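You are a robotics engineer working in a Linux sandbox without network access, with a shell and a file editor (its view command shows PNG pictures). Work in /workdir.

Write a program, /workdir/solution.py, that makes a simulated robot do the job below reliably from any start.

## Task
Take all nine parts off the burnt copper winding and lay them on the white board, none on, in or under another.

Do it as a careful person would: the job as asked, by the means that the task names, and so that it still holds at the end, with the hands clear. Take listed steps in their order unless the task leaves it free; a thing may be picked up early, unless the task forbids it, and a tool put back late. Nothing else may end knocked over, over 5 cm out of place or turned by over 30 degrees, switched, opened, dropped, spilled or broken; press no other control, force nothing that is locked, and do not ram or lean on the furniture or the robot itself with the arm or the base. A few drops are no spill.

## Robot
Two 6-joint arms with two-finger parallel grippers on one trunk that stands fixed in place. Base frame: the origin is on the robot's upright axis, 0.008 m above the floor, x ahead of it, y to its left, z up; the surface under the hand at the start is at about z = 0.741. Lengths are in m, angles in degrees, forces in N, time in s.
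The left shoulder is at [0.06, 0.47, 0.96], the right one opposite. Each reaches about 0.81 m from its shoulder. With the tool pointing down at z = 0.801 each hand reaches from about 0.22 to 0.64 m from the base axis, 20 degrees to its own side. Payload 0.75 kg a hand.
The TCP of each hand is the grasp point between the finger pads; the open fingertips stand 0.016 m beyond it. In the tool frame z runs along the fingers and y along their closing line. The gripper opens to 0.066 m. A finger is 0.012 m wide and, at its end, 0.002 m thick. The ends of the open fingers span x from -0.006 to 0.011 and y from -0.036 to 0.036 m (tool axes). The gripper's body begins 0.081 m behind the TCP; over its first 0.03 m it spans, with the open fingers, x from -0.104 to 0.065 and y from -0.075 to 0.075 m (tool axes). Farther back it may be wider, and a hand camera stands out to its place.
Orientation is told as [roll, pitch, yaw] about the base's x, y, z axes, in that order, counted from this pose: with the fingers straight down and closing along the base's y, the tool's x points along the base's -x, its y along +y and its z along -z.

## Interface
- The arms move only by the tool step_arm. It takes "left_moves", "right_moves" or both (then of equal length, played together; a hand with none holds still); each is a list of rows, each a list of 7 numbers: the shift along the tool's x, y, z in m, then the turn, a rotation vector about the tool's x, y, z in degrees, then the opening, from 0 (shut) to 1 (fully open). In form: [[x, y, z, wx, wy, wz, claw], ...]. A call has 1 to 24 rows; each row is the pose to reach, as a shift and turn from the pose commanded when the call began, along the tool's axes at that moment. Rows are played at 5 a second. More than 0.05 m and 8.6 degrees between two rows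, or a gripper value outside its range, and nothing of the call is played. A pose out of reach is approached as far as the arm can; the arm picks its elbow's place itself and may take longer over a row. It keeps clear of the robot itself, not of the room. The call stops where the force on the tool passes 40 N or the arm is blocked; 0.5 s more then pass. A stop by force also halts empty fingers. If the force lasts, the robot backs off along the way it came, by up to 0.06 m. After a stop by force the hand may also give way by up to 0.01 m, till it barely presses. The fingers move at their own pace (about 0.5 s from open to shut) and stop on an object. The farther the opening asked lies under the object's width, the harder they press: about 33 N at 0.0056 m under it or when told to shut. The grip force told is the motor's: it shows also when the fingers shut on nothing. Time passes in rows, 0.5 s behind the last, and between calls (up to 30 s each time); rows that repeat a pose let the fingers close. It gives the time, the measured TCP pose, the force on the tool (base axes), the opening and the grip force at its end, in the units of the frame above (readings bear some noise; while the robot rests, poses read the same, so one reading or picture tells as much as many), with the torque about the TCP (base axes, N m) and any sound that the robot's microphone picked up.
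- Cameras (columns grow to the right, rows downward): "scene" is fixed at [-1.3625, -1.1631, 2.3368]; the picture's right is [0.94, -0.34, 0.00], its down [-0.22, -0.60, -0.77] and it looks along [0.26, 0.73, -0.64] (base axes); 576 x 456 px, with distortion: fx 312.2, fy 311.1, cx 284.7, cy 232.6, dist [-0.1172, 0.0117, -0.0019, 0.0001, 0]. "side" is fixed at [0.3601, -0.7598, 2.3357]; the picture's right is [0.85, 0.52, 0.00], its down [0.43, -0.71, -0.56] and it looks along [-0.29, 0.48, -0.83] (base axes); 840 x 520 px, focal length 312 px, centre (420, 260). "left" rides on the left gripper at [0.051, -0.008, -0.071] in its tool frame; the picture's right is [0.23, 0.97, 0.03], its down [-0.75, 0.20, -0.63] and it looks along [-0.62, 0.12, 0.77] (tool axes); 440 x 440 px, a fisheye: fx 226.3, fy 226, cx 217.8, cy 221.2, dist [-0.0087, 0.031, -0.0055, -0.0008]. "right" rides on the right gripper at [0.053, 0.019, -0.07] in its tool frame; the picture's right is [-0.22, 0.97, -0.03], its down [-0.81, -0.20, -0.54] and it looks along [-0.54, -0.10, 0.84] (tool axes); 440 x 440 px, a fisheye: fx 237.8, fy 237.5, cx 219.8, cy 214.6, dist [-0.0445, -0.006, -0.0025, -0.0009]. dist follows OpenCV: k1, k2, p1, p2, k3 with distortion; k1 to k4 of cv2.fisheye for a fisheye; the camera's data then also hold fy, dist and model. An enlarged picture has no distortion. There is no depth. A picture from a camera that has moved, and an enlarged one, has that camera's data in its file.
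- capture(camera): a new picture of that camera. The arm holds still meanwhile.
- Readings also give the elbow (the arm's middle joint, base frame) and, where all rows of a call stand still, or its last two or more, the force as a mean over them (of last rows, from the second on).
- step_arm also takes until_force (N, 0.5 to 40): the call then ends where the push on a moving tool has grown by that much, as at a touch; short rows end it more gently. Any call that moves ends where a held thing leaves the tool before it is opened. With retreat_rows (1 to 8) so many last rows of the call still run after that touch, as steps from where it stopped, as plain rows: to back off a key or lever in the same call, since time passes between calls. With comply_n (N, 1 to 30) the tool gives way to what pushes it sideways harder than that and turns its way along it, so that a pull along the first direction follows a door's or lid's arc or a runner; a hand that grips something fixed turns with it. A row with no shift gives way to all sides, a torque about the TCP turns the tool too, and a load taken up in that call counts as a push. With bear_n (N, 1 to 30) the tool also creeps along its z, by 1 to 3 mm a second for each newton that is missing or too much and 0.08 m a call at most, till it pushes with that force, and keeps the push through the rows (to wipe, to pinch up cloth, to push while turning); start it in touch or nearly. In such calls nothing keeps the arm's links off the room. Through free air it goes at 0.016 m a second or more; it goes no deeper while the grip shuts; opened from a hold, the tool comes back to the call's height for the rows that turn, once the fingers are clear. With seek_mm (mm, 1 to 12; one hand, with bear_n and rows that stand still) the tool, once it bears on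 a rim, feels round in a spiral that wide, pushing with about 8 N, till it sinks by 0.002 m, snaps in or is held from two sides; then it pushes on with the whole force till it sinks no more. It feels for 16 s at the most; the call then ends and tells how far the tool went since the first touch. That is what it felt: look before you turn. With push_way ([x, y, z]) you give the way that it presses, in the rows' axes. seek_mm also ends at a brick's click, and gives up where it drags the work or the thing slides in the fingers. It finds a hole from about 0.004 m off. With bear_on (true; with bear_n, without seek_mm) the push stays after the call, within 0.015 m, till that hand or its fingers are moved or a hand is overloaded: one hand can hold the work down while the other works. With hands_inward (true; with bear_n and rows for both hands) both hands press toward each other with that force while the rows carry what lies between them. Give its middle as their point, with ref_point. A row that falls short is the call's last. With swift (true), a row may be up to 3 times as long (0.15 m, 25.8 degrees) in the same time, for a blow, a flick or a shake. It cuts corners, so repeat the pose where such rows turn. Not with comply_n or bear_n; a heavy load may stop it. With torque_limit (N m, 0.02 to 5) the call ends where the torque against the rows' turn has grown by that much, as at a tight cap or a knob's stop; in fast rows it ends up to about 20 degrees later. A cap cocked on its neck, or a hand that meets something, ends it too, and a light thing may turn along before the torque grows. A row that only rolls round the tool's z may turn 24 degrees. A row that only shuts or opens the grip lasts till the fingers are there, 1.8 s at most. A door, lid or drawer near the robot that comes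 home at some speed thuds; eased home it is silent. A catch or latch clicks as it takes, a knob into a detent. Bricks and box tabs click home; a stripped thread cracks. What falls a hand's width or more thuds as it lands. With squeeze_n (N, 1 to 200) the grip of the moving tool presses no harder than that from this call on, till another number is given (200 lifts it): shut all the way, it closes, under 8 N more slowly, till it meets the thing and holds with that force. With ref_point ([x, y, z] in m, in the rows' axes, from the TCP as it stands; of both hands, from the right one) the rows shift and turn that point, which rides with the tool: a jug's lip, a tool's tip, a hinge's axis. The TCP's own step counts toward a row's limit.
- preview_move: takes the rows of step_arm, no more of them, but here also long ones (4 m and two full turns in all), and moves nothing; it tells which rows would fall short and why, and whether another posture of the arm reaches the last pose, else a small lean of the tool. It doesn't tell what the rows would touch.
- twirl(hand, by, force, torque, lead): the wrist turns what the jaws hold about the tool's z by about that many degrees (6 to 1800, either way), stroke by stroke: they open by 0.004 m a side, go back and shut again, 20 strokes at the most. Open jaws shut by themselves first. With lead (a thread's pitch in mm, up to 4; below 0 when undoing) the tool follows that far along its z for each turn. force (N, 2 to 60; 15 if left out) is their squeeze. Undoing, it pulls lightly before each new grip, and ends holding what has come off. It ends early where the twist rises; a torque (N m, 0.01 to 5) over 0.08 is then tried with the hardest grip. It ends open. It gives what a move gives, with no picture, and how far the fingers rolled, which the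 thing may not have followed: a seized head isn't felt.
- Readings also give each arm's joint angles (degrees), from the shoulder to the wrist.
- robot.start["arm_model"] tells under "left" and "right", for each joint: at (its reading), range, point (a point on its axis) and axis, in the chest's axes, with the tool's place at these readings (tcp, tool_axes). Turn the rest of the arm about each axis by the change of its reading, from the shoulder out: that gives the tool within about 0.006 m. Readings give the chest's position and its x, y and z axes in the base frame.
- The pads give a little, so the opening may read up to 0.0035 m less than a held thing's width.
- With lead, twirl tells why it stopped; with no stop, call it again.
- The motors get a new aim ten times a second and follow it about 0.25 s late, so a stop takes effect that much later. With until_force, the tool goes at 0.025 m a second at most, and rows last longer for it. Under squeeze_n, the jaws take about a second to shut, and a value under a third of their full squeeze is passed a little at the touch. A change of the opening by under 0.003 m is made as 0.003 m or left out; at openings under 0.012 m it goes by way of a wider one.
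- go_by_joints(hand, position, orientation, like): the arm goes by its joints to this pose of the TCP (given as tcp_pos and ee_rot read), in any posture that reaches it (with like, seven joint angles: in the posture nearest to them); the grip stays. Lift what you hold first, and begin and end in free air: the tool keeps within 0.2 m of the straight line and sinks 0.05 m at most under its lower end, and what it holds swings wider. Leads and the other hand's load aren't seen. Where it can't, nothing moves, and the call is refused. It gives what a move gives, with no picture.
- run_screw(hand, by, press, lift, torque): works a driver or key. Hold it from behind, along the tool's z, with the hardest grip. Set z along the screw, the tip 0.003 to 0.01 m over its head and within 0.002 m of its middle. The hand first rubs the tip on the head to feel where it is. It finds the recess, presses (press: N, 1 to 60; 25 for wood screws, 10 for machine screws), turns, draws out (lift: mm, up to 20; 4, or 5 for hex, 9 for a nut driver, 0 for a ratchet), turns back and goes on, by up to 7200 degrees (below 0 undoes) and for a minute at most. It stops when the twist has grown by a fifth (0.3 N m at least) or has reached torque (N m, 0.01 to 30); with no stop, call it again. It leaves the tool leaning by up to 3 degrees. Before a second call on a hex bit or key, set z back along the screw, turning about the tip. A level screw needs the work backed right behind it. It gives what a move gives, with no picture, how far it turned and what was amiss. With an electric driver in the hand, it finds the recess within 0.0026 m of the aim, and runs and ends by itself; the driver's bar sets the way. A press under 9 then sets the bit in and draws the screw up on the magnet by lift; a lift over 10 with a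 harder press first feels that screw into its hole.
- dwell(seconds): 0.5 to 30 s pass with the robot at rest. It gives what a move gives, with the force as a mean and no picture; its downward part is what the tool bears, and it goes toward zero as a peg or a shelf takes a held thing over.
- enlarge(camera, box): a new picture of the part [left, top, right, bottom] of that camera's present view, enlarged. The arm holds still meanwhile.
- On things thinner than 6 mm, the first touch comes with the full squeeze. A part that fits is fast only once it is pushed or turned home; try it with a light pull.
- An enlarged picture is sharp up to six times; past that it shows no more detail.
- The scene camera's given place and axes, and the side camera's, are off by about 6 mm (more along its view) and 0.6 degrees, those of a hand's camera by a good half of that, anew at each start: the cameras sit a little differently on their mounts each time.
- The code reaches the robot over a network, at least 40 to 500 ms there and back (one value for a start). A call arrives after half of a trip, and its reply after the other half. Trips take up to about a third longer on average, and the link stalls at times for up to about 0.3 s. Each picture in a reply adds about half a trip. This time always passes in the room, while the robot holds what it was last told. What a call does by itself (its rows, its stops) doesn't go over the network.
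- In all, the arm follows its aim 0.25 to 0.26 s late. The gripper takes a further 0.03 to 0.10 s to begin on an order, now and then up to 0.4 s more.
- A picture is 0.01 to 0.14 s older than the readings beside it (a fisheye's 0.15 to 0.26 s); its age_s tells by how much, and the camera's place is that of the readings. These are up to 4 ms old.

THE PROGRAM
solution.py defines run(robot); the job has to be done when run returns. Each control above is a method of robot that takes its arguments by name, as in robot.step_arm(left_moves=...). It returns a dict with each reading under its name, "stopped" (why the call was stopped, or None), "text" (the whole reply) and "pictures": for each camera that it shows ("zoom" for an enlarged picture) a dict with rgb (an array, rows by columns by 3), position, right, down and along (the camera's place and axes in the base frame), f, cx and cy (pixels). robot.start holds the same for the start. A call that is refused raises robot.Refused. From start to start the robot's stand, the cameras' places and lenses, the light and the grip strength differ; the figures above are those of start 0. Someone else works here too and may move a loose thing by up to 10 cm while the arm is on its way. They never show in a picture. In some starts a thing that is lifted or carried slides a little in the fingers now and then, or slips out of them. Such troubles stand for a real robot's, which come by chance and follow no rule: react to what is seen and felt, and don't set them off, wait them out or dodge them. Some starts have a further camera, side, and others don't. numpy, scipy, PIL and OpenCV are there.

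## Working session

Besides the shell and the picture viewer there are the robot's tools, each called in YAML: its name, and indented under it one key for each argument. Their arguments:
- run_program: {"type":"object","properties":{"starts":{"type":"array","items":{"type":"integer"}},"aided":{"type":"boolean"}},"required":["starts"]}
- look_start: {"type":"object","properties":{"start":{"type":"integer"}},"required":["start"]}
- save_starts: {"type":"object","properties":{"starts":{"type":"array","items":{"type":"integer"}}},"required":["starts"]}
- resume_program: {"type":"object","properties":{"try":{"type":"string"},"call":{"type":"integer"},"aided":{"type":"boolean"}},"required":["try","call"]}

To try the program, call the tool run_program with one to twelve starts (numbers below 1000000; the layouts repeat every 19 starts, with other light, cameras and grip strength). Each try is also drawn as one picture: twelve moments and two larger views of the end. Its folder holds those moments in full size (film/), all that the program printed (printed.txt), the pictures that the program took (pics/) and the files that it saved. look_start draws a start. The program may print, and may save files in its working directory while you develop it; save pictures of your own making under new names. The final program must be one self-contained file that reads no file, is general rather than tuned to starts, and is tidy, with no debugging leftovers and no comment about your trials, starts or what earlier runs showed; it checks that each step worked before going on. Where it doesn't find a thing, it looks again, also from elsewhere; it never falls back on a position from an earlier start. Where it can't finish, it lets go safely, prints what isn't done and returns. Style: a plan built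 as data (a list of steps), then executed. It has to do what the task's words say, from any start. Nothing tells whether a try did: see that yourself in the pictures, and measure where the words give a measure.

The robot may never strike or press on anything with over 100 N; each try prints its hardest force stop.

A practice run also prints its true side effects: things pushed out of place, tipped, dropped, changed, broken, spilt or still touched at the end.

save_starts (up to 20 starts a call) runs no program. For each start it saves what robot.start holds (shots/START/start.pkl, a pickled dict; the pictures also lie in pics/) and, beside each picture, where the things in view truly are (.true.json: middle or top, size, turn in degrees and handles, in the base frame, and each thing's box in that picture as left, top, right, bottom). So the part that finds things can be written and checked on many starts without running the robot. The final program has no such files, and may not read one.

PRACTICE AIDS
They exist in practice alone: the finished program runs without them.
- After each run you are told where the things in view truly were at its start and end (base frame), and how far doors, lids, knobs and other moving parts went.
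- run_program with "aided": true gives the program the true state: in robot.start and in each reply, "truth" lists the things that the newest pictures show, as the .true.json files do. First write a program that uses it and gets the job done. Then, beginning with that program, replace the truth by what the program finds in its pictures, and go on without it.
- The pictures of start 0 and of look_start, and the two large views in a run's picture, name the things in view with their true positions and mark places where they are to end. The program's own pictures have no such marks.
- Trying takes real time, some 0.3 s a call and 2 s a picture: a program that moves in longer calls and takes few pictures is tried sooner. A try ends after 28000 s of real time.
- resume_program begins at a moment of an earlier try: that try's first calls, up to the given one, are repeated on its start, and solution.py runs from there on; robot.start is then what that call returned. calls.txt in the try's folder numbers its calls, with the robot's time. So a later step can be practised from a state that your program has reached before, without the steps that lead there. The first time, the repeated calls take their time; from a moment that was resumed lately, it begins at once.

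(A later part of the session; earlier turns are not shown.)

run_program:
  starts: [1,2,3,4,5,7,9,10,11,13,14,17]
  aided: true

```text
start 1: the program ran to its end; ended at 44 s after 24 calls; force stops 0; side effects: none; picture: runs/006_start1/film.png
truly, at the start (base frame, m): white board top [0.465, -0.253, 0.746], turned -92.0 degrees; lower burnt coil middle [0.5, 0.162, 0.837], turned 58.0 degrees; lower burnt coil middle [0.423, 0.166, 0.837], turned 118.0 degrees; lower burnt coil middle [0.383, 0.101, 0.837], turned 178.0 degrees; lower burnt coil middle [0.418, 0.033, 0.837], turned -122.0 degrees; upper burnt coil middle [0.462, 0.164, 0.85], turned 88.0 degrees; upper burnt coil middle [0.403, 0.133, 0.85], turned 148.0 degrees; upper burnt coil middle [0.4, 0.067, 0.85], turned -152.0 degrees; upper burnt coil middle [0.456, 0.032, 0.85], turned -92.0 degrees; red plug middle [0.383, 0.348, 0.743], turned 177.0 degrees; green plug middle [0.343, 0.35, 0.743], turned 177.0 degrees; black plug middle [0.423, 0.347, 0.743], turned 177.0 degrees; blue plug middle [0.303, 0.351, 0.743], turned 177.0 degrees; yellow plug middle [0.463, 0.345, 0.743], turned 177.0 degrees
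truly, at the end (base frame, m): white board top [0.465, -0.253, 0.746], turned -92.0 degrees; lower burnt coil middle [0.5, 0.162, 0.837], turned 58.0 degrees; lower burnt coil middle [0.423, 0.166, 0.837], turned 118.0 degrees; lower burnt coil middle [0.383, 0.101, 0.837], turned 178.0 degrees; lower burnt coil middle [0.418, 0.033, 0.837], turned -122.0 degrees; lower burnt coil middle [0.495, 0.03, 0.837], turned -62.0 degrees; upper burnt coil middle [0.462, 0.164, 0.85], turned 88.0 degrees; upper burnt coil middle [0.403, 0.133, 0.85], turned 148.0 degrees; upper burnt coil middle [0.4, 0.067, 0.85], turned -152.0 degrees; upper burnt coil middle [0.456, 0.032, 0.85], turned -92.0 degrees; blue plug middle [0.303, 0.351, 0.743], turned 177.0 degrees; green plug middle [0.343, 0.35, 0.743], turned 177.0 degrees; red plug middle [0.383, 0.348, 0.743], turned 177.0 degrees; black plug middle [0.423, 0.347, 0.743], turned 177.0 degrees; yellow plug middle [0.463, 0.345, 0.743], turned 177.0 degrees
[44 #24] Not done: the upper coil from 270 degrees does not lie free on the board (it is seated).
[44 #24] Not done: the upper coil from 210 degrees does not lie free on the board (it is seated).
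[44 #24] Not done: the upper coil from 150 degrees does not lie free on the board (it is seated).
[44 #24] Not done: the upper coil from 90 degrees does not lie free on the board (it is seated).
[44 #24] Not done: the lower coil from 240 degrees does not lie free on the board (it is seated).
[44 #24] Not done: the lower coil from 300 degrees does not lie free on the board (it is seated).
[44 #24] Not done: the lower coil from 180 degrees does not lie free on the board (it is seated).
[44 #24] Not done: the lower coil from 120 degrees does not lie free on the board (it is seated).
[44 #24] Not done: the lower coil from 60 degrees does not lie free on the board (it is seated).

start 2: the program ran to its end; ended at 41 s after 24 calls; force stops 0; side effects: none; picture: runs/006_start2/film.png
truly, at the start (base frame, m): white board top [0.439, -0.179, 0.75], turned -84.0 degrees; lower burnt coil middle [0.414, 0.234, 0.837], turned 66.0 degrees; lower burnt coil middle [0.342, 0.226, 0.837], turned 126.0 degrees; lower burnt coil middle [0.312, 0.16, 0.837], turned -174.0 degrees; lower burnt coil middle [0.354, 0.101, 0.837], turned -114.0 degrees; lower burnt coil middle [0.427, 0.108, 0.837], turned -54.0 degrees; upper burnt coil middle [0.378, 0.23, 0.849], turned 96.0 degrees; upper burnt coil middle [0.327, 0.193, 0.849], turned 156.0 degrees; upper burnt coil middle [0.333, 0.13, 0.849], turned -144.0 degrees; upper burnt coil middle [0.391, 0.104, 0.849], turned -84.0 degrees; red plug middle [0.274, 0.404, 0.747], turned -175.0 degrees; black plug middle [0.314, 0.408, 0.747], turned -175.0 degrees; green plug middle [0.234, 0.4, 0.747], turned -175.0 degrees; yellow plug middle [0.353, 0.412, 0.747], turned -175.0 degrees; blue plug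 middle [0.194, 0.396, 0.747], turned -175.0 degrees
truly, at the end (base frame, m): white board top [0.439, -0.179, 0.75], turned -84.0 degrees; lower burnt coil middle [0.414, 0.234, 0.837], turned 66.0 degrees; lower burnt coil middle [0.342, 0.226, 0.837], turned 126.0 degrees; lower burnt coil middle [0.312, 0.16, 0.837], turned -174.0 degrees; lower burnt coil middle [0.354, 0.101, 0.837], turned -114.0 degrees; lower burnt coil middle [0.427, 0.108, 0.837], turned -54.0 degrees; upper burnt coil middle [0.378, 0.23, 0.849], turned 96.0 degrees; upper burnt coil middle [0.327, 0.193, 0.849], turned 156.0 degrees; upper burnt coil middle [0.333, 0.13, 0.849], turned -144.0 degrees; upper burnt coil middle [0.391, 0.104, 0.849], turned -84.0 degrees; black plug middle [0.314, 0.408, 0.747], turned -175.0 degrees; yellow plug middle [0.353, 0.412, 0.747], turned -175.0 degrees; red plug middle [0.274, 0.404, 0.747], turned -175.0 degrees; green plug middle [0.234, 0.4, 0.747], turned -175.0 degrees; blue plug middle [0.194, 0.396, 0.747], turned -175.0 degrees
[40 #24] Not done: the upper coil from 270 degrees does not lie free on the board (it is seated).
[40 #24] Not done: the upper coil from 210 degrees does not lie free on the board (it is seated).
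[40 #24] Not done: the upper coil from 150 degrees does not lie free on the board (it is seated).
[40 #24] Not done: the upper coil from 90 degrees does not lie free on the board (it is seated).
[40 #24] Not done: the lower coil from 240 degrees does not lie free on the board (it is seated).
[40 #24] Not done: the lower coil from 300 degrees does not lie free on the board (it is seated).
[40 #24] Not done: the lower coil from 180 degrees does not lie free on the board (it is seated).
[40 #24] Not done: the lower coil from 120 degrees does not lie free on the board (it is seated).
[40 #24] Not done: the lower coil from 60 degrees does not lie free on the board (it is seated).

start 3: the program ran to its end; ended at 57 s after 25 calls; force stops 0; side effects: none; picture: runs/006_start3/film.png
truly, at the start (base frame, m): white board top [0.385, -0.113, 0.754], turned -92.0 degrees; lower burnt coil middle [0.421, 0.302, 0.847], turned 58.0 degrees; lower burnt coil middle [0.343, 0.306, 0.847], turned 118.0 degrees; lower burnt coil middle [0.302, 0.24, 0.847], turned 178.0 degrees; lower burnt coil middle [0.338, 0.172, 0.847], turned -122.0 degrees; lower burnt coil middle [0.415, 0.169, 0.847], turned -62.0 degrees; upper burnt coil middle [0.382, 0.304, 0.86], turned 88.0 degrees; upper burnt coil middle [0.323, 0.273, 0.86], turned 148.0 degrees; upper burnt coil middle [0.32, 0.206, 0.86], turned -152.0 degrees; upper burnt coil middle [0.377, 0.17, 0.86], turned -92.0 degrees; yellow plug middle [0.383, 0.484, 0.751], turned 177.0 degrees; black plug middle [0.343, 0.486, 0.751], turned 177.0 degrees; red plug middle [0.303, 0.488, 0.751], turned 177.0 degrees; green plug middle [0.263, 0.489, 0.751], turned 177.0 degrees; blue plug middle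 [0.223, 0.491, 0.751], turned 177.0 degrees
truly, at the end (base frame, m): white board top [0.385, -0.113, 0.754], turned -92.0 degrees; lower burnt coil middle [0.421, 0.302, 0.847], turned 58.0 degrees; lower burnt coil middle [0.343, 0.306, 0.847], turned 118.0 degrees; lower burnt coil middle [0.302, 0.24, 0.847], turned 178.0 degrees; lower burnt coil middle [0.338, 0.172, 0.847], turned -122.0 degrees; lower burnt coil middle [0.415, 0.169, 0.847], turned -62.0 degrees; upper burnt coil middle [0.382, 0.304, 0.86], turned 88.0 degrees; upper burnt coil middle [0.323, 0.273, 0.86], turned 148.0 degrees; upper burnt coil middle [0.32, 0.206, 0.86], turned -152.0 degrees; upper burnt coil middle [0.377, 0.17, 0.86], turned -92.0 degrees; black plug middle [0.343, 0.486, 0.751], turned 177.0 degrees; red plug middle [0.303, 0.488, 0.751], turned 177.0 degrees; yellow plug middle [0.383, 0.484, 0.751], turned 177.0 degrees; green plug middle [0.263, 0.489, 0.751], turned 177.0 degrees; blue plug middle [0.223, 0.491, 0.751], turned 177.0 degrees; wing nut middle [0.216, -0.638, 0.905], turned -92.0 degrees
[56 #25] Not done: the upper coil from 270 degrees does not lie free on the board (it is seated).
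[56 #25] Not done: the upper coil from 210 degrees does not lie free on the board (it is seated).
[56 #25] Not done: the upper coil from 150 degrees does not lie free on the board (it is seated).
[56 #25] Not done: the upper coil from 90 degrees does not lie free on the board (it is seated).
[56 #25] Not done: the lower coil from 240 degrees does not lie free on the board (it is seated).
[56 #25] Not done: the lower coil from 300 degrees does not lie free on the board (it is seated).
[56 #25] Not done: the lower coil from 180 degrees does not lie free on the board (it is seated).
[56 #25] Not done: the lower coil from 120 degrees does not lie free on the board (it is seated).
[56 #25] Not done: the lower coil from 60 degrees does not lie free on the board (it is seated).

start 4: the program ran to its end; ended at 65 s after 25 calls; force stops 0; side effects: none; picture: runs/006_start4/film.png
truly, at the start (base frame, m): white board top [0.463, -0.214, 0.757], turned -84.0 degrees; lower burnt coil middle [0.438, 0.203, 0.85], turned 66.0 degrees; lower burnt coil middle [0.36, 0.195, 0.85], turned 126.0 degrees; lower burnt coil middle [0.329, 0.124, 0.85], turned -174.0 degrees; lower burnt coil middle [0.374, 0.061, 0.85], turned -114.0 degrees; lower burnt coil middle [0.452, 0.069, 0.85], turned -54.0 degrees; upper burnt coil middle [0.399, 0.199, 0.864], turned 96.0 degrees; upper burnt coil middle [0.345, 0.16, 0.864], turned 156.0 degrees; upper burnt coil middle [0.352, 0.093, 0.864], turned -144.0 degrees; upper burnt coil middle [0.413, 0.065, 0.864], turned -84.0 degrees; black plug middle [0.334, 0.373, 0.754], turned -174.0 degrees; yellow plug middle [0.374, 0.377, 0.754], turned -174.0 degrees; red plug middle [0.295, 0.369, 0.754],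 turned -174.0 degrees; green plug middle [0.255, 0.365, 0.754], turned -174.0 degrees; blue plug middle [0.215, 0.361, 0.754], turned -174.0 degrees
truly, at the end (base frame, m): white board top [0.463, -0.214, 0.757], turned -84.0 degrees; lower burnt coil middle [0.438, 0.203, 0.85], turned 66.0 degrees; lower burnt coil middle [0.36, 0.195, 0.85], turned 126.0 degrees; lower burnt coil middle [0.329, 0.124, 0.85], turned -174.0 degrees; lower burnt coil middle [0.374, 0.061, 0.85], turned -114.0 degrees; lower burnt coil middle [0.452, 0.069, 0.85], turned -54.0 degrees; upper burnt coil middle [0.399, 0.199, 0.864], turned 96.0 degrees; upper burnt coil middle [0.345, 0.16, 0.864], turned 156.0 degrees; upper burnt coil middle [0.352, 0.093, 0.864], turned -144.0 degrees; upper burnt coil middle [0.413, 0.065, 0.864], turned -84.0 degrees; black plug middle [0.334, 0.373, 0.754], turned -174.0 degrees; red plug middle [0.295, 0.369, 0.754], turned -174.0 degrees; yellow plug middle [0.374, 0.377, 0.754], turned -174.0 degrees; green plug middle [0.255, 0.365, 0.754], turned -174.0 degrees; blue plug middle [0.215, 0.361, 0.754], turned -174.0 degrees
[64 #25] Not done: the upper coil from 270 degrees does not lie free on the board (it is seated).
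[64 #25] Not done: the upper coil from 210 degrees does not lie free on the board (it is seated).
[64 #25] Not done: the upper coil from 150 degrees does not lie free on the board (it is seated).
[64 #25] Not done: the upper coil from 90 degrees does not lie free on the board (it is seated).
[64 #25] Not done: the lower coil from 240 degrees does not lie free on the board (it is seated).
[64 #25] Not done: the lower coil from 300 degrees does not lie free on the board (it is seated).
[64 #25] Not done: the lower coil from 180 degrees does not lie free on the board (it is seated).
[64 #25] Not done: the lower coil from 120 degrees does not lie free on the board (it is seated).
[64 #25] Not done: the lower coil from 60 degrees does not lie free on the board (it is seated).

start 5: the program ran to its end; ended at 47 s after 24 calls; force stops 0; side effects: none; picture: runs/006_start5/film.png
truly, at the start (base frame, m): white board top [0.357, -0.139, 0.747], turned -93.0 degrees; lower burnt coil middle [0.394, 0.268, 0.827], turned 57.0 degrees; lower burnt coil middle [0.326, 0.272, 0.827], turned 117.0 degrees; lower burnt coil middle [0.289, 0.215, 0.827], turned 177.0 degrees; lower burnt coil middle [0.319, 0.154, 0.827], turned -123.0 degrees; lower burnt coil middle [0.387, 0.151, 0.827], turned -63.0 degrees; upper burnt coil middle [0.36, 0.27, 0.839], turned 87.0 degrees; upper burnt coil middle [0.308, 0.244, 0.839], turned 147.0 degrees; upper burnt coil middle [0.304, 0.185, 0.839], turned -153.0 degrees; upper burnt coil middle [0.353, 0.152, 0.839], turned -93.0 degrees; red plug middle [0.285, 0.463, 0.744], turned 176.0 degrees; black plug middle [0.325, 0.46, 0.744], turned 176.0 degrees; green plug middle [0.245, 0.465, 0.744],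 turned 176.0 degrees; yellow plug middle [0.365, 0.458, 0.744], turned 176.0 degrees; blue plug middle [0.205, 0.467, 0.744], turned 176.0 degrees
truly, at the end (base frame, m): white board top [0.357, -0.139, 0.747], turned -93.0 degrees; lower burnt coil middle [0.394, 0.268, 0.827], turned 57.0 degrees; lower burnt coil middle [0.326, 0.272, 0.827], turned 117.0 degrees; lower burnt coil middle [0.289, 0.215, 0.827], turned 177.0 degrees; lower burnt coil middle [0.319, 0.154, 0.827], turned -123.0 degrees; lower burnt coil middle [0.387, 0.151, 0.827], turned -63.0 degrees; upper burnt coil middle [0.36, 0.27, 0.839], turned 87.0 degrees; upper burnt coil middle [0.308, 0.244, 0.839], turned 147.0 degrees; upper burnt coil middle [0.304, 0.185, 0.839], turned -153.0 degrees; upper burnt coil middle [0.353, 0.152, 0.839], turned -93.0 degrees; black plug middle [0.325, 0.46, 0.744], turned 176.0 degrees; red plug middle [0.285, 0.463, 0.744], turned 176.0 degrees; yellow plug middle [0.365, 0.458, 0.744], turned 176.0 degrees; green plug middle [0.245, 0.465, 0.744], turned 176.0 degrees; blue plug middle [0.205, 0.467, 0.744], turned 176.0 degrees
[47 #24] Not done: the upper coil from 270 degrees does not lie free on the board (it is seated).
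[47 #24] Not done: the upper coil from 210 degrees does not lie free on the board (it is seated).
[47 #24] Not done: the upper coil from 150 degrees does not lie free on the board (it is seated).
[47 #24] Not done: the upper coil from 90 degrees does not lie free on the board (it is seated).
[47 #24] Not done: the lower coil from 240 degrees does not lie free on the board (it is seated).
[47 #24] Not done: the lower coil from 300 degrees does not lie free on the board (it is seated).
[47 #24] Not done: the lower coil from 180 degrees does not lie free on the board (it is seated).
[47 #24] Not done: the lower coil from 120 degrees does not lie free on the board (it is seated).
[47 #24] Not done: the lower coil from 60 degrees does not lie free on the board (it is seated).

start 7: the program ran to its end; ended at 39 s after 24 calls; force stops 0; side effects: none; picture: runs/006_start7/film.png
truly, at the start (base frame, m): white board top [0.446, -0.218, 0.757], turned -93.0 degrees; lower burnt coil middle [0.487, 0.193, 0.843], turned 57.0 degrees; lower burnt coil middle [0.415, 0.198, 0.843], turned 117.0 degrees; lower burnt coil middle [0.375, 0.137, 0.843], turned 177.0 degrees; lower burnt coil middle [0.407, 0.073, 0.843], turned -123.0 degrees; lower burnt coil middle [0.479, 0.068, 0.843], turned -63.0 degrees; upper burnt coil middle [0.451, 0.195, 0.856], turned 87.0 degrees; upper burnt coil middle [0.395, 0.168, 0.856], turned 147.0 degrees; upper burnt coil middle [0.391, 0.105, 0.856], turned -153.0 degrees; upper burnt coil middle [0.443, 0.071, 0.856], turned -93.0 degrees; green plug middle [0.336, 0.387, 0.754], turned 176.0 degrees; blue plug middle [0.296, 0.39, 0.754], turned 176.0 degrees; red plug middle [0.376, 0.385, 0.754],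 turned 176.0 degrees; black plug middle [0.416, 0.382, 0.754], turned 176.0 degrees; yellow plug middle [0.456, 0.38, 0.754], turned 176.0 degrees
truly, at the end (base frame, m): white board top [0.446, -0.218, 0.757], turned -93.0 degrees; lower burnt coil middle [0.487, 0.193, 0.843], turned 57.0 degrees; lower burnt coil middle [0.415, 0.198, 0.843], turned 117.0 degrees; lower burnt coil middle [0.375, 0.137, 0.843], turned 177.0 degrees; lower burnt coil middle [0.407, 0.073, 0.843], turned -123.0 degrees; lower burnt coil middle [0.479, 0.068, 0.843], turned -63.0 degrees; upper burnt coil middle [0.451, 0.195, 0.856], turned 87.0 degrees; upper burnt coil middle [0.395, 0.168, 0.856], turned 147.0 degrees; upper burnt coil middle [0.391, 0.105, 0.856], turned -153.0 degrees; upper burnt coil middle [0.443, 0.071, 0.856], turned -93.0 degrees; green plug middle [0.336, 0.387, 0.754], turned 176.0 degrees; blue plug middle [0.296, 0.39, 0.754], turned 176.0 degrees; red plug middle [0.376, 0.385, 0.754], turned 176.0 degrees; black plug middle [0.416, 0.382, 0.754], turned 176.0 degrees; yellow plug middle [0.456, 0.38, 0.754], turned 176.0 degrees
[39 #24] Not done: the upper coil from 270 degrees does not lie free on the board (it is seated).
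[39 #24] Not done: the upper coil from 210 degrees does not lie free on the board (it is seated).
[39 #24] Not done: the upper coil from 150 degrees does not lie free on the board (it is seated).
[39 #24] Not done: the upper coil from 90 degrees does not lie free on the board (it is seated).
[39 #24] Not done: the lower coil from 240 degrees does not lie free on the board (it is seated).
[39 #24] Not done: the lower coil from 300 degrees does not lie free on the board (it is seated).
[39 #24] Not done: the lower coil from 180 degrees does not lie free on the board (it is seated).
[39 #24] Not done: the lower coil from 120 degrees does not lie free on the board (it is seated).
[39 #24] Not done: the lower coil from 60 degrees does not lie free on the board (it is seated).

start 9: the program ran to its end; ended at 48 s after 24 calls; force stops 0; side effects: none; picture: runs/006_start9/film.png
truly, at the start (base frame, m): white board top [0.436, -0.095, 0.742], turned -89.0 degrees; lower burnt coil middle [0.441, 0.318, 0.828], turned 61.0 degrees; lower burnt coil middle [0.369, 0.316, 0.828], turned 121.0 degrees; lower burnt coil middle [0.334, 0.252, 0.828], turned -179.0 degrees; lower burnt coil middle [0.372, 0.19, 0.828], turned -119.0 degrees; lower burnt coil middle [0.445, 0.192, 0.828], turned -59.0 degrees; upper burnt coil middle [0.405, 0.317, 0.841], turned 91.0 degrees; upper burnt coil middle [0.352, 0.284, 0.841], turned 151.0 degrees; upper burnt coil middle [0.353, 0.221, 0.841], turned -149.0 degrees; upper burnt coil middle [0.408, 0.191, 0.841], turned -89.0 degrees; black plug middle [0.355, 0.5, 0.739], turned -179.0 degrees; red plug middle [0.315, 0.499, 0.739], turned -179.0 degrees; yellow plug middle [0.395, 0.501, 0.739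], turned -179.0 degrees; green plug middle [0.275, 0.498, 0.739], turned -179.0 degrees; blue plug middle [0.235, 0.497, 0.739], turned -179.0 degrees
truly, at the end (base frame, m): white board top [0.436, -0.095, 0.742], turned -89.0 degrees; lower burnt coil middle [0.441, 0.318, 0.828], turned 61.0 degrees; lower burnt coil middle [0.369, 0.316, 0.828], turned 121.0 degrees; lower burnt coil middle [0.334, 0.252, 0.828], turned -179.0 degrees; lower burnt coil middle [0.372, 0.19, 0.828], turned -119.0 degrees; lower burnt coil middle [0.445, 0.192, 0.828], turned -59.0 degrees; upper burnt coil middle [0.405, 0.317, 0.841], turned 91.0 degrees; upper burnt coil middle [0.352, 0.284, 0.841], turned 151.0 degrees; upper burnt coil middle [0.353, 0.221, 0.841], turned -149.0 degrees; upper burnt coil middle [0.408, 0.191, 0.841], turned -89.0 degrees; wing nut middle [0.302, -0.632, 0.887], turned -89.0 degrees; red plug middle [0.315, 0.499, 0.739], turned -179.0 degrees; black plug middle [0.355, 0.5, 0.739], turned -179.0 degrees; green plug middle [0.275, 0.498, 0.739], turned -179.0 degrees; yellow plug middle [0.395, 0.501, 0.739], turned -179.0 degrees; blue plug middle [0.235, 0.497, 0.739], turned -179.0 degrees
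[48 #24] Not done: the upper coil from 270 degrees does not lie free on the board (it is seated).
[48 #24] Not done: the upper coil from 210 degrees does not lie free on the board (it is seated).
[48 #24] Not done: the upper coil from 150 degrees does not lie free on the board (it is seated).
[48 #24] Not done: the upper coil from 90 degrees does not lie free on the board (it is seated).
[48 #24] Not done: the lower coil from 240 degrees does not lie free on the board (it is seated).
[48 #24] Not done: the lower coil from 300 degrees does not lie free on the board (it is seated).
[48 #24] Not done: the lower coil from 180 degrees does not lie free on the board (it is seated).
[48 #24] Not done: the lower coil from 120 degrees does not lie free on the board (it is seated).
[48 #24] Not done: the lower coil from 60 degrees does not lie free on the board (it is seated).

start 10: the program ran to its end; ended at 56 s after 25 calls; force stops 0; side effects: none; picture: runs/006_start10/film.png
truly, at the start (base frame, m): white board top [0.405, -0.159, 0.749], turned -91.0 degrees; lower burnt coil middle [0.428, 0.25, 0.831], turned 59.0 degrees; lower burnt coil middle [0.359, 0.252, 0.831], turned 119.0 degrees; lower burnt coil middle [0.324, 0.193, 0.831], turned 179.0 degrees; lower burnt coil middle [0.357, 0.133, 0.831], turned -121.0 degrees; lower burnt coil middle [0.425, 0.131, 0.831], turned -61.0 degrees; upper burnt coil middle [0.394, 0.251, 0.843], turned 89.0 degrees; upper burnt coil middle [0.341, 0.222, 0.843], turned 149.0 degrees; upper burnt coil middle [0.34, 0.163, 0.843], turned -151.0 degrees; upper burnt coil middle [0.391, 0.132, 0.843], turned -91.0 degrees; yellow plug middle [0.392, 0.438, 0.746], turned 178.0 degrees;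 black plug middle [0.352, 0.439, 0.746], turned 178.0 degrees; red plug middle [0.312, 0.44, 0.746], turned 178.0 degrees; green plug middle [0.272, 0.441, 0.746], turned 178.0 degrees; blue plug middle [0.232, 0.442, 0.746], turned 178.0 degrees
truly, at the end (base frame, m): white board top [0.405, -0.159, 0.749], turned -91.0 degrees; lower burnt coil middle [0.428, 0.25, 0.831], turned 59.0 degrees; lower burnt coil middle [0.359, 0.252, 0.831], turned 119.0 degrees; lower burnt coil middle [0.324, 0.193, 0.831], turned 179.0 degrees; lower burnt coil middle [0.357, 0.133, 0.831], turned -121.0 degrees; lower burnt coil middle [0.425, 0.131, 0.831], turned -61.0 degrees; upper burnt coil middle [0.394, 0.251, 0.843], turned 89.0 degrees; upper burnt coil middle [0.341, 0.222, 0.843], turned 149.0 degrees; upper burnt coil middle [0.34, 0.163, 0.843], turned -151.0 degrees; upper burnt coil middle [0.391, 0.132, 0.843], turned -91.0 degrees; red plug middle [0.312, 0.44, 0.746], turned 178.0 degrees; black plug middle [0.352, 0.439, 0.746], turned 178.0 degrees; green plug middle [0.272, 0.441, 0.746], turned 178.0 degrees; yellow plug middle [0.392, 0.438, 0.746], turned 178.0 degrees; blue plug middle [0.232, 0.442, 0.746], turned 178.0 degrees
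[56 #25] Not done: the upper coil from 270 degrees does not lie free on the board (it is seated).
[56 #25] Not done: the upper coil from 210 degrees does not lie free on the board (it is seated).
[56 #25] Not done: the upper coil from 150 degrees does not lie free on the board (it is seated).
[56 #25] Not done: the upper coil from 90 degrees does not lie free on the board (it is seated).
[56 #25] Not done: the lower coil from 240 degrees does not lie free on the board (it is seated).
[56 #25] Not done: the lower coil from 300 degrees does not lie free on the board (it is seated).
[56 #25] Not done: the lower coil from 180 degrees does not lie free on the board (it is seated).
[56 #25] Not done: the lower coil from 120 degrees does not lie free on the board (it is seated).
[56 #25] Not done: the lower coil from 60 degrees does not lie free on the board (it is seated).

start 11: the program ran to its end; ended at 52 s after 24 calls; force stops 0; side effects: none; picture: runs/006_start11/film.png
truly, at the start (base frame, m): white board top [0.434, -0.184, 0.758], turned -92.0 degrees; lower burnt coil middle [0.463, 0.23, 0.848], turned 58.0 degrees; lower burnt coil middle [0.388, 0.232, 0.848], turned 118.0 degrees; lower burnt coil middle [0.349, 0.169, 0.848], turned 178.0 degrees; lower burnt coil middle [0.384, 0.103, 0.848], turned -122.0 degrees; lower burnt coil middle [0.459, 0.1, 0.848], turned -62.0 degrees; upper burnt coil middle [0.426, 0.231, 0.861], turned 88.0 degrees; upper burnt coil middle [0.368, 0.201, 0.861], turned 148.0 degrees; upper burnt coil middle [0.367, 0.136, 0.861], turned -152.0 degrees; upper burnt coil middle [0.422, 0.101, 0.861], turned -92.0 degrees; green plug middle [0.305, 0.417, 0.755], turned 178.0 degrees; red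 plug middle [0.345, 0.416, 0.755], turned 178.0 degrees; blue plug middle [0.265, 0.418, 0.755], turned 178.0 degrees; black plug middle [0.385, 0.415, 0.755], turned 178.0 degrees; yellow plug middle [0.425, 0.414, 0.755], turned 178.0 degrees
truly, at the end (base frame, m): white board top [0.434, -0.184, 0.758], turned -92.0 degrees; lower burnt coil middle [0.463, 0.23, 0.848], turned 58.0 degrees; lower burnt coil middle [0.388, 0.232, 0.848], turned 118.0 degrees; lower burnt coil middle [0.349, 0.169, 0.848], turned 178.0 degrees; lower burnt coil middle [0.384, 0.103, 0.848], turned -122.0 degrees; lower burnt coil middle [0.459, 0.1, 0.848], turned -62.0 degrees; upper burnt coil middle [0.426, 0.231, 0.861], turned 88.0 degrees; upper burnt coil middle [0.368, 0.201, 0.861], turned 148.0 degrees; upper burnt coil middle [0.367, 0.136, 0.861], turned -152.0 degrees; upper burnt coil middle [0.422, 0.101, 0.861], turned -92.0 degrees; red plug middle [0.345, 0.416, 0.755], turned 178.0 degrees; green plug middle [0.305, 0.417, 0.755], turned 178.0 degrees; black plug middle [0.385, 0.415, 0.755], turned 178.0 degrees; blue plug middle [0.265, 0.418, 0.755], turned 178.0 degrees; yellow plug middle [0.425, 0.414, 0.755], turned 178.0 degrees; wing nut middle [0.271, -0.713, 0.904], turned -92.0 degrees
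[51 #24] Not done: the upper coil from 270 degrees does not lie free on the board (it is seated).
[51 #24] Not done: the upper coil from 210 degrees does not lie free on the board (it is seated).
[51 #24] Not done: the upper coil from 150 degrees does not lie free on the board (it is seated).
[51 #24] Not done: the upper coil from 90 degrees does not lie free on the board (it is seated).
[51 #24] Not done: the lower coil from 240 degrees does not lie free on the board (it is seated).
[51 #24] Not done: the lower coil from 300 degrees does not lie free on the board (it is seated).
[51 #24] Not done: the lower coil from 180 degrees does not lie free on the board (it is seated).
[51 #24] Not done: the lower coil from 120 degrees does not lie free on the board (it is seated).
[51 #24] Not done: the lower coil from 60 degrees does not lie free on the board (it is seated).

start 13: the program ran to its end; ended at 45 s after 24 calls; force stops 0; side effects: none; picture: runs/006_start13/film.png
truly, at the start (base frame, m): white board top [0.413, -0.244, 0.746], turned -92.0 degrees; lower burnt coil middle [0.446, 0.172, 0.839], turned 58.0 degrees; lower burnt coil middle [0.369, 0.175, 0.839], turned 118.0 degrees; lower burnt coil middle [0.328, 0.109, 0.839], turned 178.0 degrees; lower burnt coil middle [0.364, 0.041, 0.839], turned -122.0 degrees; lower burnt coil middle [0.441, 0.038, 0.839], turned -62.0 degrees; upper burnt coil middle [0.407, 0.173, 0.852], turned 88.0 degrees; upper burnt coil middle [0.348, 0.142, 0.852], turned 148.0 degrees; upper burnt coil middle [0.346, 0.075, 0.852], turned -152.0 degrees; upper burnt coil middle [0.403, 0.04, 0.852], turned -92.0 degrees; black plug middle [0.367, 0.355, 0.743], turned 178.0 degrees;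 red plug middle [0.327, 0.356, 0.743], turned 178.0 degrees; yellow plug middle [0.407, 0.354, 0.743], turned 178.0 degrees; green plug middle [0.287, 0.358, 0.743], turned 178.0 degrees; blue plug middle [0.247, 0.359, 0.743], turned 178.0 degrees
truly, at the end (base frame, m): white board top [0.413, -0.244, 0.746], turned -92.0 degrees; lower burnt coil middle [0.446, 0.172, 0.839], turned 58.0 degrees; lower burnt coil middle [0.369, 0.175, 0.839], turned 118.0 degrees; lower burnt coil middle [0.328, 0.109, 0.839], turned 178.0 degrees; lower burnt coil middle [0.441, 0.038, 0.839], turned -62.0 degrees; upper burnt coil middle [0.407, 0.173, 0.852], turned 88.0 degrees; upper burnt coil middle [0.348, 0.142, 0.852], turned 148.0 degrees; upper burnt coil middle [0.346, 0.075, 0.852], turned -152.0 degrees; upper burnt coil middle [0.403, 0.04, 0.852], turned -92.0 degrees; red plug middle [0.327, 0.356, 0.743], turned 178.0 degrees; green plug middle [0.287, 0.358, 0.743], turned 178.0 degrees; black plug middle [0.367, 0.355, 0.743], turned 178.0 degrees; blue plug middle [0.247, 0.359, 0.743], turned 178.0 degrees; yellow plug middle [0.407, 0.354, 0.743], turned 178.0 degrees
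[45 #24] Not done: the upper coil from 270 degrees does not lie free on the board (it is seated).
[45 #24] Not done: the upper coil from 210 degrees does not lie free on the board (it is seated).
[45 #24] Not done: the upper coil from 150 degrees does not lie free on the board (it is seated).
[45 #24] Not done: the upper coil from 90 degrees does not lie free on the board (it is seated).
[45 #24] Not done: the lower coil from 240 degrees does not lie free on the board (it is seated).
[45 #24] Not done: the lower coil from 300 degrees does not lie free on the board (it is seated).
[45 #24] Not done: the lower coil from 180 degrees does not lie free on the board (it is seated).
[45 #24] Not done: the lower coil from 120 degrees does not lie free on the board (it is seated).
[45 #24] Not done: the lower coil from 60 degrees does not lie free on the board (it is seated).

start 14: the program ran to its end; ended at 49 s after 25 calls; force stops 0; side effects: none; picture: runs/006_start14/film.png
truly, at the start (base frame, m): white board top [0.456, -0.213, 0.756], turned -89.0 degrees; lower burnt coil middle [0.469, 0.206, 0.851], turned 61.0 degrees; lower burnt coil middle [0.39, 0.205, 0.851], turned 121.0 degrees; lower burnt coil middle [0.352, 0.136, 0.851], turned -179.0 degrees; lower burnt coil middle [0.392, 0.068, 0.851], turned -119.0 degrees; lower burnt coil middle [0.471, 0.069, 0.851], turned -59.0 degrees; upper burnt coil middle [0.43, 0.206, 0.865], turned 91.0 degrees; upper burnt coil middle [0.371, 0.17, 0.865], turned 151.0 degrees; upper burnt coil middle [0.372, 0.102, 0.865], turned -149.0 degrees; upper burnt coil middle [0.432, 0.069, 0.865], turned -89.0 degrees; red plug middle [0.341, 0.383, 0.753], turned -179.0 degrees; green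 plug middle [0.301, 0.382, 0.753], turned -179.0 degrees; black plug middle [0.381, 0.383, 0.753], turned -179.0 degrees; blue plug middle [0.261, 0.381, 0.753], turned -179.0 degrees; yellow plug middle [0.421, 0.384, 0.753], turned -179.0 degrees
truly, at the end (base frame, m): white board top [0.456, -0.213, 0.756], turned -89.0 degrees; lower burnt coil middle [0.469, 0.206, 0.851], turned 61.0 degrees; lower burnt coil middle [0.39, 0.205, 0.851], turned 121.0 degrees; lower burnt coil middle [0.352, 0.136, 0.851], turned -179.0 degrees; lower burnt coil middle [0.392, 0.068, 0.851], turned -119.0 degrees; lower burnt coil middle [0.471, 0.069, 0.851], turned -59.0 degrees; upper burnt coil middle [0.43, 0.206, 0.865], turned 91.0 degrees; upper burnt coil middle [0.371, 0.17, 0.865], turned 151.0 degrees; upper burnt coil middle [0.372, 0.102, 0.865], turned -149.0 degrees; upper burnt coil middle [0.432, 0.069, 0.865], turned -89.0 degrees; red plug middle [0.341, 0.383, 0.753], turned -179.0 degrees; green plug middle [0.301, 0.382, 0.753], turned -179.0 degrees; black plug middle [0.381, 0.383, 0.753], turned -179.0 degrees; blue plug middle [0.261, 0.381, 0.753], turned -179.0 degrees; yellow plug middle [0.421, 0.384, 0.753], turned -179.0 degrees
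[49 #25] Not done: the upper coil from 270 degrees does not lie free on the board (it is seated).
[49 #25] Not done: the upper coil from 210 degrees does not lie free on the board (it is seated).
[49 #25] Not done: the upper coil from 150 degrees does not lie free on the board (it is seated).
[49 #25] Not done: the upper coil from 90 degrees does not lie free on the board (it is seated).
[49 #25] Not done: the lower coil from 240 degrees does not lie free on the board (it is seated).
[49 #25] Not done: the lower coil from 300 degrees does not lie free on the board (it is seated).
[49 #25] Not done: the lower coil from 180 degrees does not lie free on the board (it is seated).
[49 #25] Not done: the lower coil from 120 degrees does not lie free on the board (it is seated).
[49 #25] Not done: the lower coil from 60 degrees does not lie free on the board (it is seated).

start 17: the program ran to its end; ended at 42 s after 24 calls; force stops 0; side effects: none; picture: runs/006_start17/film.png
truly, at the start (base frame, m): white board top [0.465, -0.225, 0.75], turned -90.0 degrees; lower burnt coil middle [0.482, 0.185, 0.832], turned 60.0 degrees; lower burnt coil middle [0.413, 0.185, 0.832], turned 120.0 degrees; lower burnt coil middle [0.379, 0.126, 0.832], turned 180.0 degrees; lower burnt coil middle [0.413, 0.066, 0.832], turned -120.0 degrees; lower burnt coil middle [0.482, 0.065, 0.832], turned -60.0 degrees; upper burnt coil middle [0.448, 0.185, 0.844], turned 90.0 degrees; upper burnt coil middle [0.396, 0.155, 0.844], turned 150.0 degrees; upper burnt coil middle [0.396, 0.096, 0.844], turned -150.0 degrees; upper burnt coil middle [0.447, 0.065, 0.844], turned -90.0 degrees; green plug middle [0.323, 0.373, 0.747], turned 179.0 degrees;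 blue plug middle [0.283, 0.373, 0.747], turned 179.0 degrees; red plug middle [0.363, 0.373, 0.747], turned 179.0 degrees; black plug middle [0.403, 0.372, 0.747], turned 179.0 degrees; yellow plug middle [0.443, 0.372, 0.747], turned 179.0 degrees
truly, at the end (base frame, m): white board top [0.465, -0.225, 0.75], turned -90.0 degrees; lower burnt coil middle [0.482, 0.185, 0.832], turned 60.0 degrees; lower burnt coil middle [0.413, 0.185, 0.832], turned 120.0 degrees; lower burnt coil middle [0.379, 0.126, 0.832], turned 180.0 degrees; lower burnt coil middle [0.413, 0.066, 0.832], turned -120.0 degrees; lower burnt coil middle [0.482, 0.065, 0.832], turned -60.0 degrees; upper burnt coil middle [0.448, 0.185, 0.844], turned 90.0 degrees; upper burnt coil middle [0.396, 0.155, 0.844], turned 150.0 degrees; upper burnt coil middle [0.396, 0.096, 0.844], turned -150.0 degrees; upper burnt coil middle [0.447, 0.065, 0.844], turned -90.0 degrees; green plug middle [0.323, 0.373, 0.747], turned 179.0 degrees; red plug middle [0.363, 0.373, 0.747], turned 179.0 degrees; blue plug middle [0.283, 0.373, 0.747], turned 179.0 degrees; black plug middle [0.403, 0.372, 0.747], turned 179.0 degrees; yellow plug middle [0.443, 0.372, 0.747], turned 179.0 degrees
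[41 #24] Not done: the upper coil from 270 degrees does not lie free on the board (it is seated).
[41 #24] Not done: the upper coil from 210 degrees does not lie free on the board (it is seated).
[41 #24] Not done: the upper coil from 150 degrees does not lie free on the board (it is seated).
[41 #24] Not done: the upper coil from 90 degrees does not lie free on the board (it is seated).
[41 #24] Not done: the lower coil from 240 degrees does not lie free on the board (it is seated).
[41 #24] Not done: the lower coil from 300 degrees does not lie free on the board (it is seated).
[41 #24] Not done: the lower coil from 180 degrees does not lie free on the board (it is seated).
[41 #24] Not done: the lower coil from 120 degrees does not lie free on the board (it is seated).
[41 #24] Not done: the lower coil from 60 degrees does not lie free on the board (it is seated).
```

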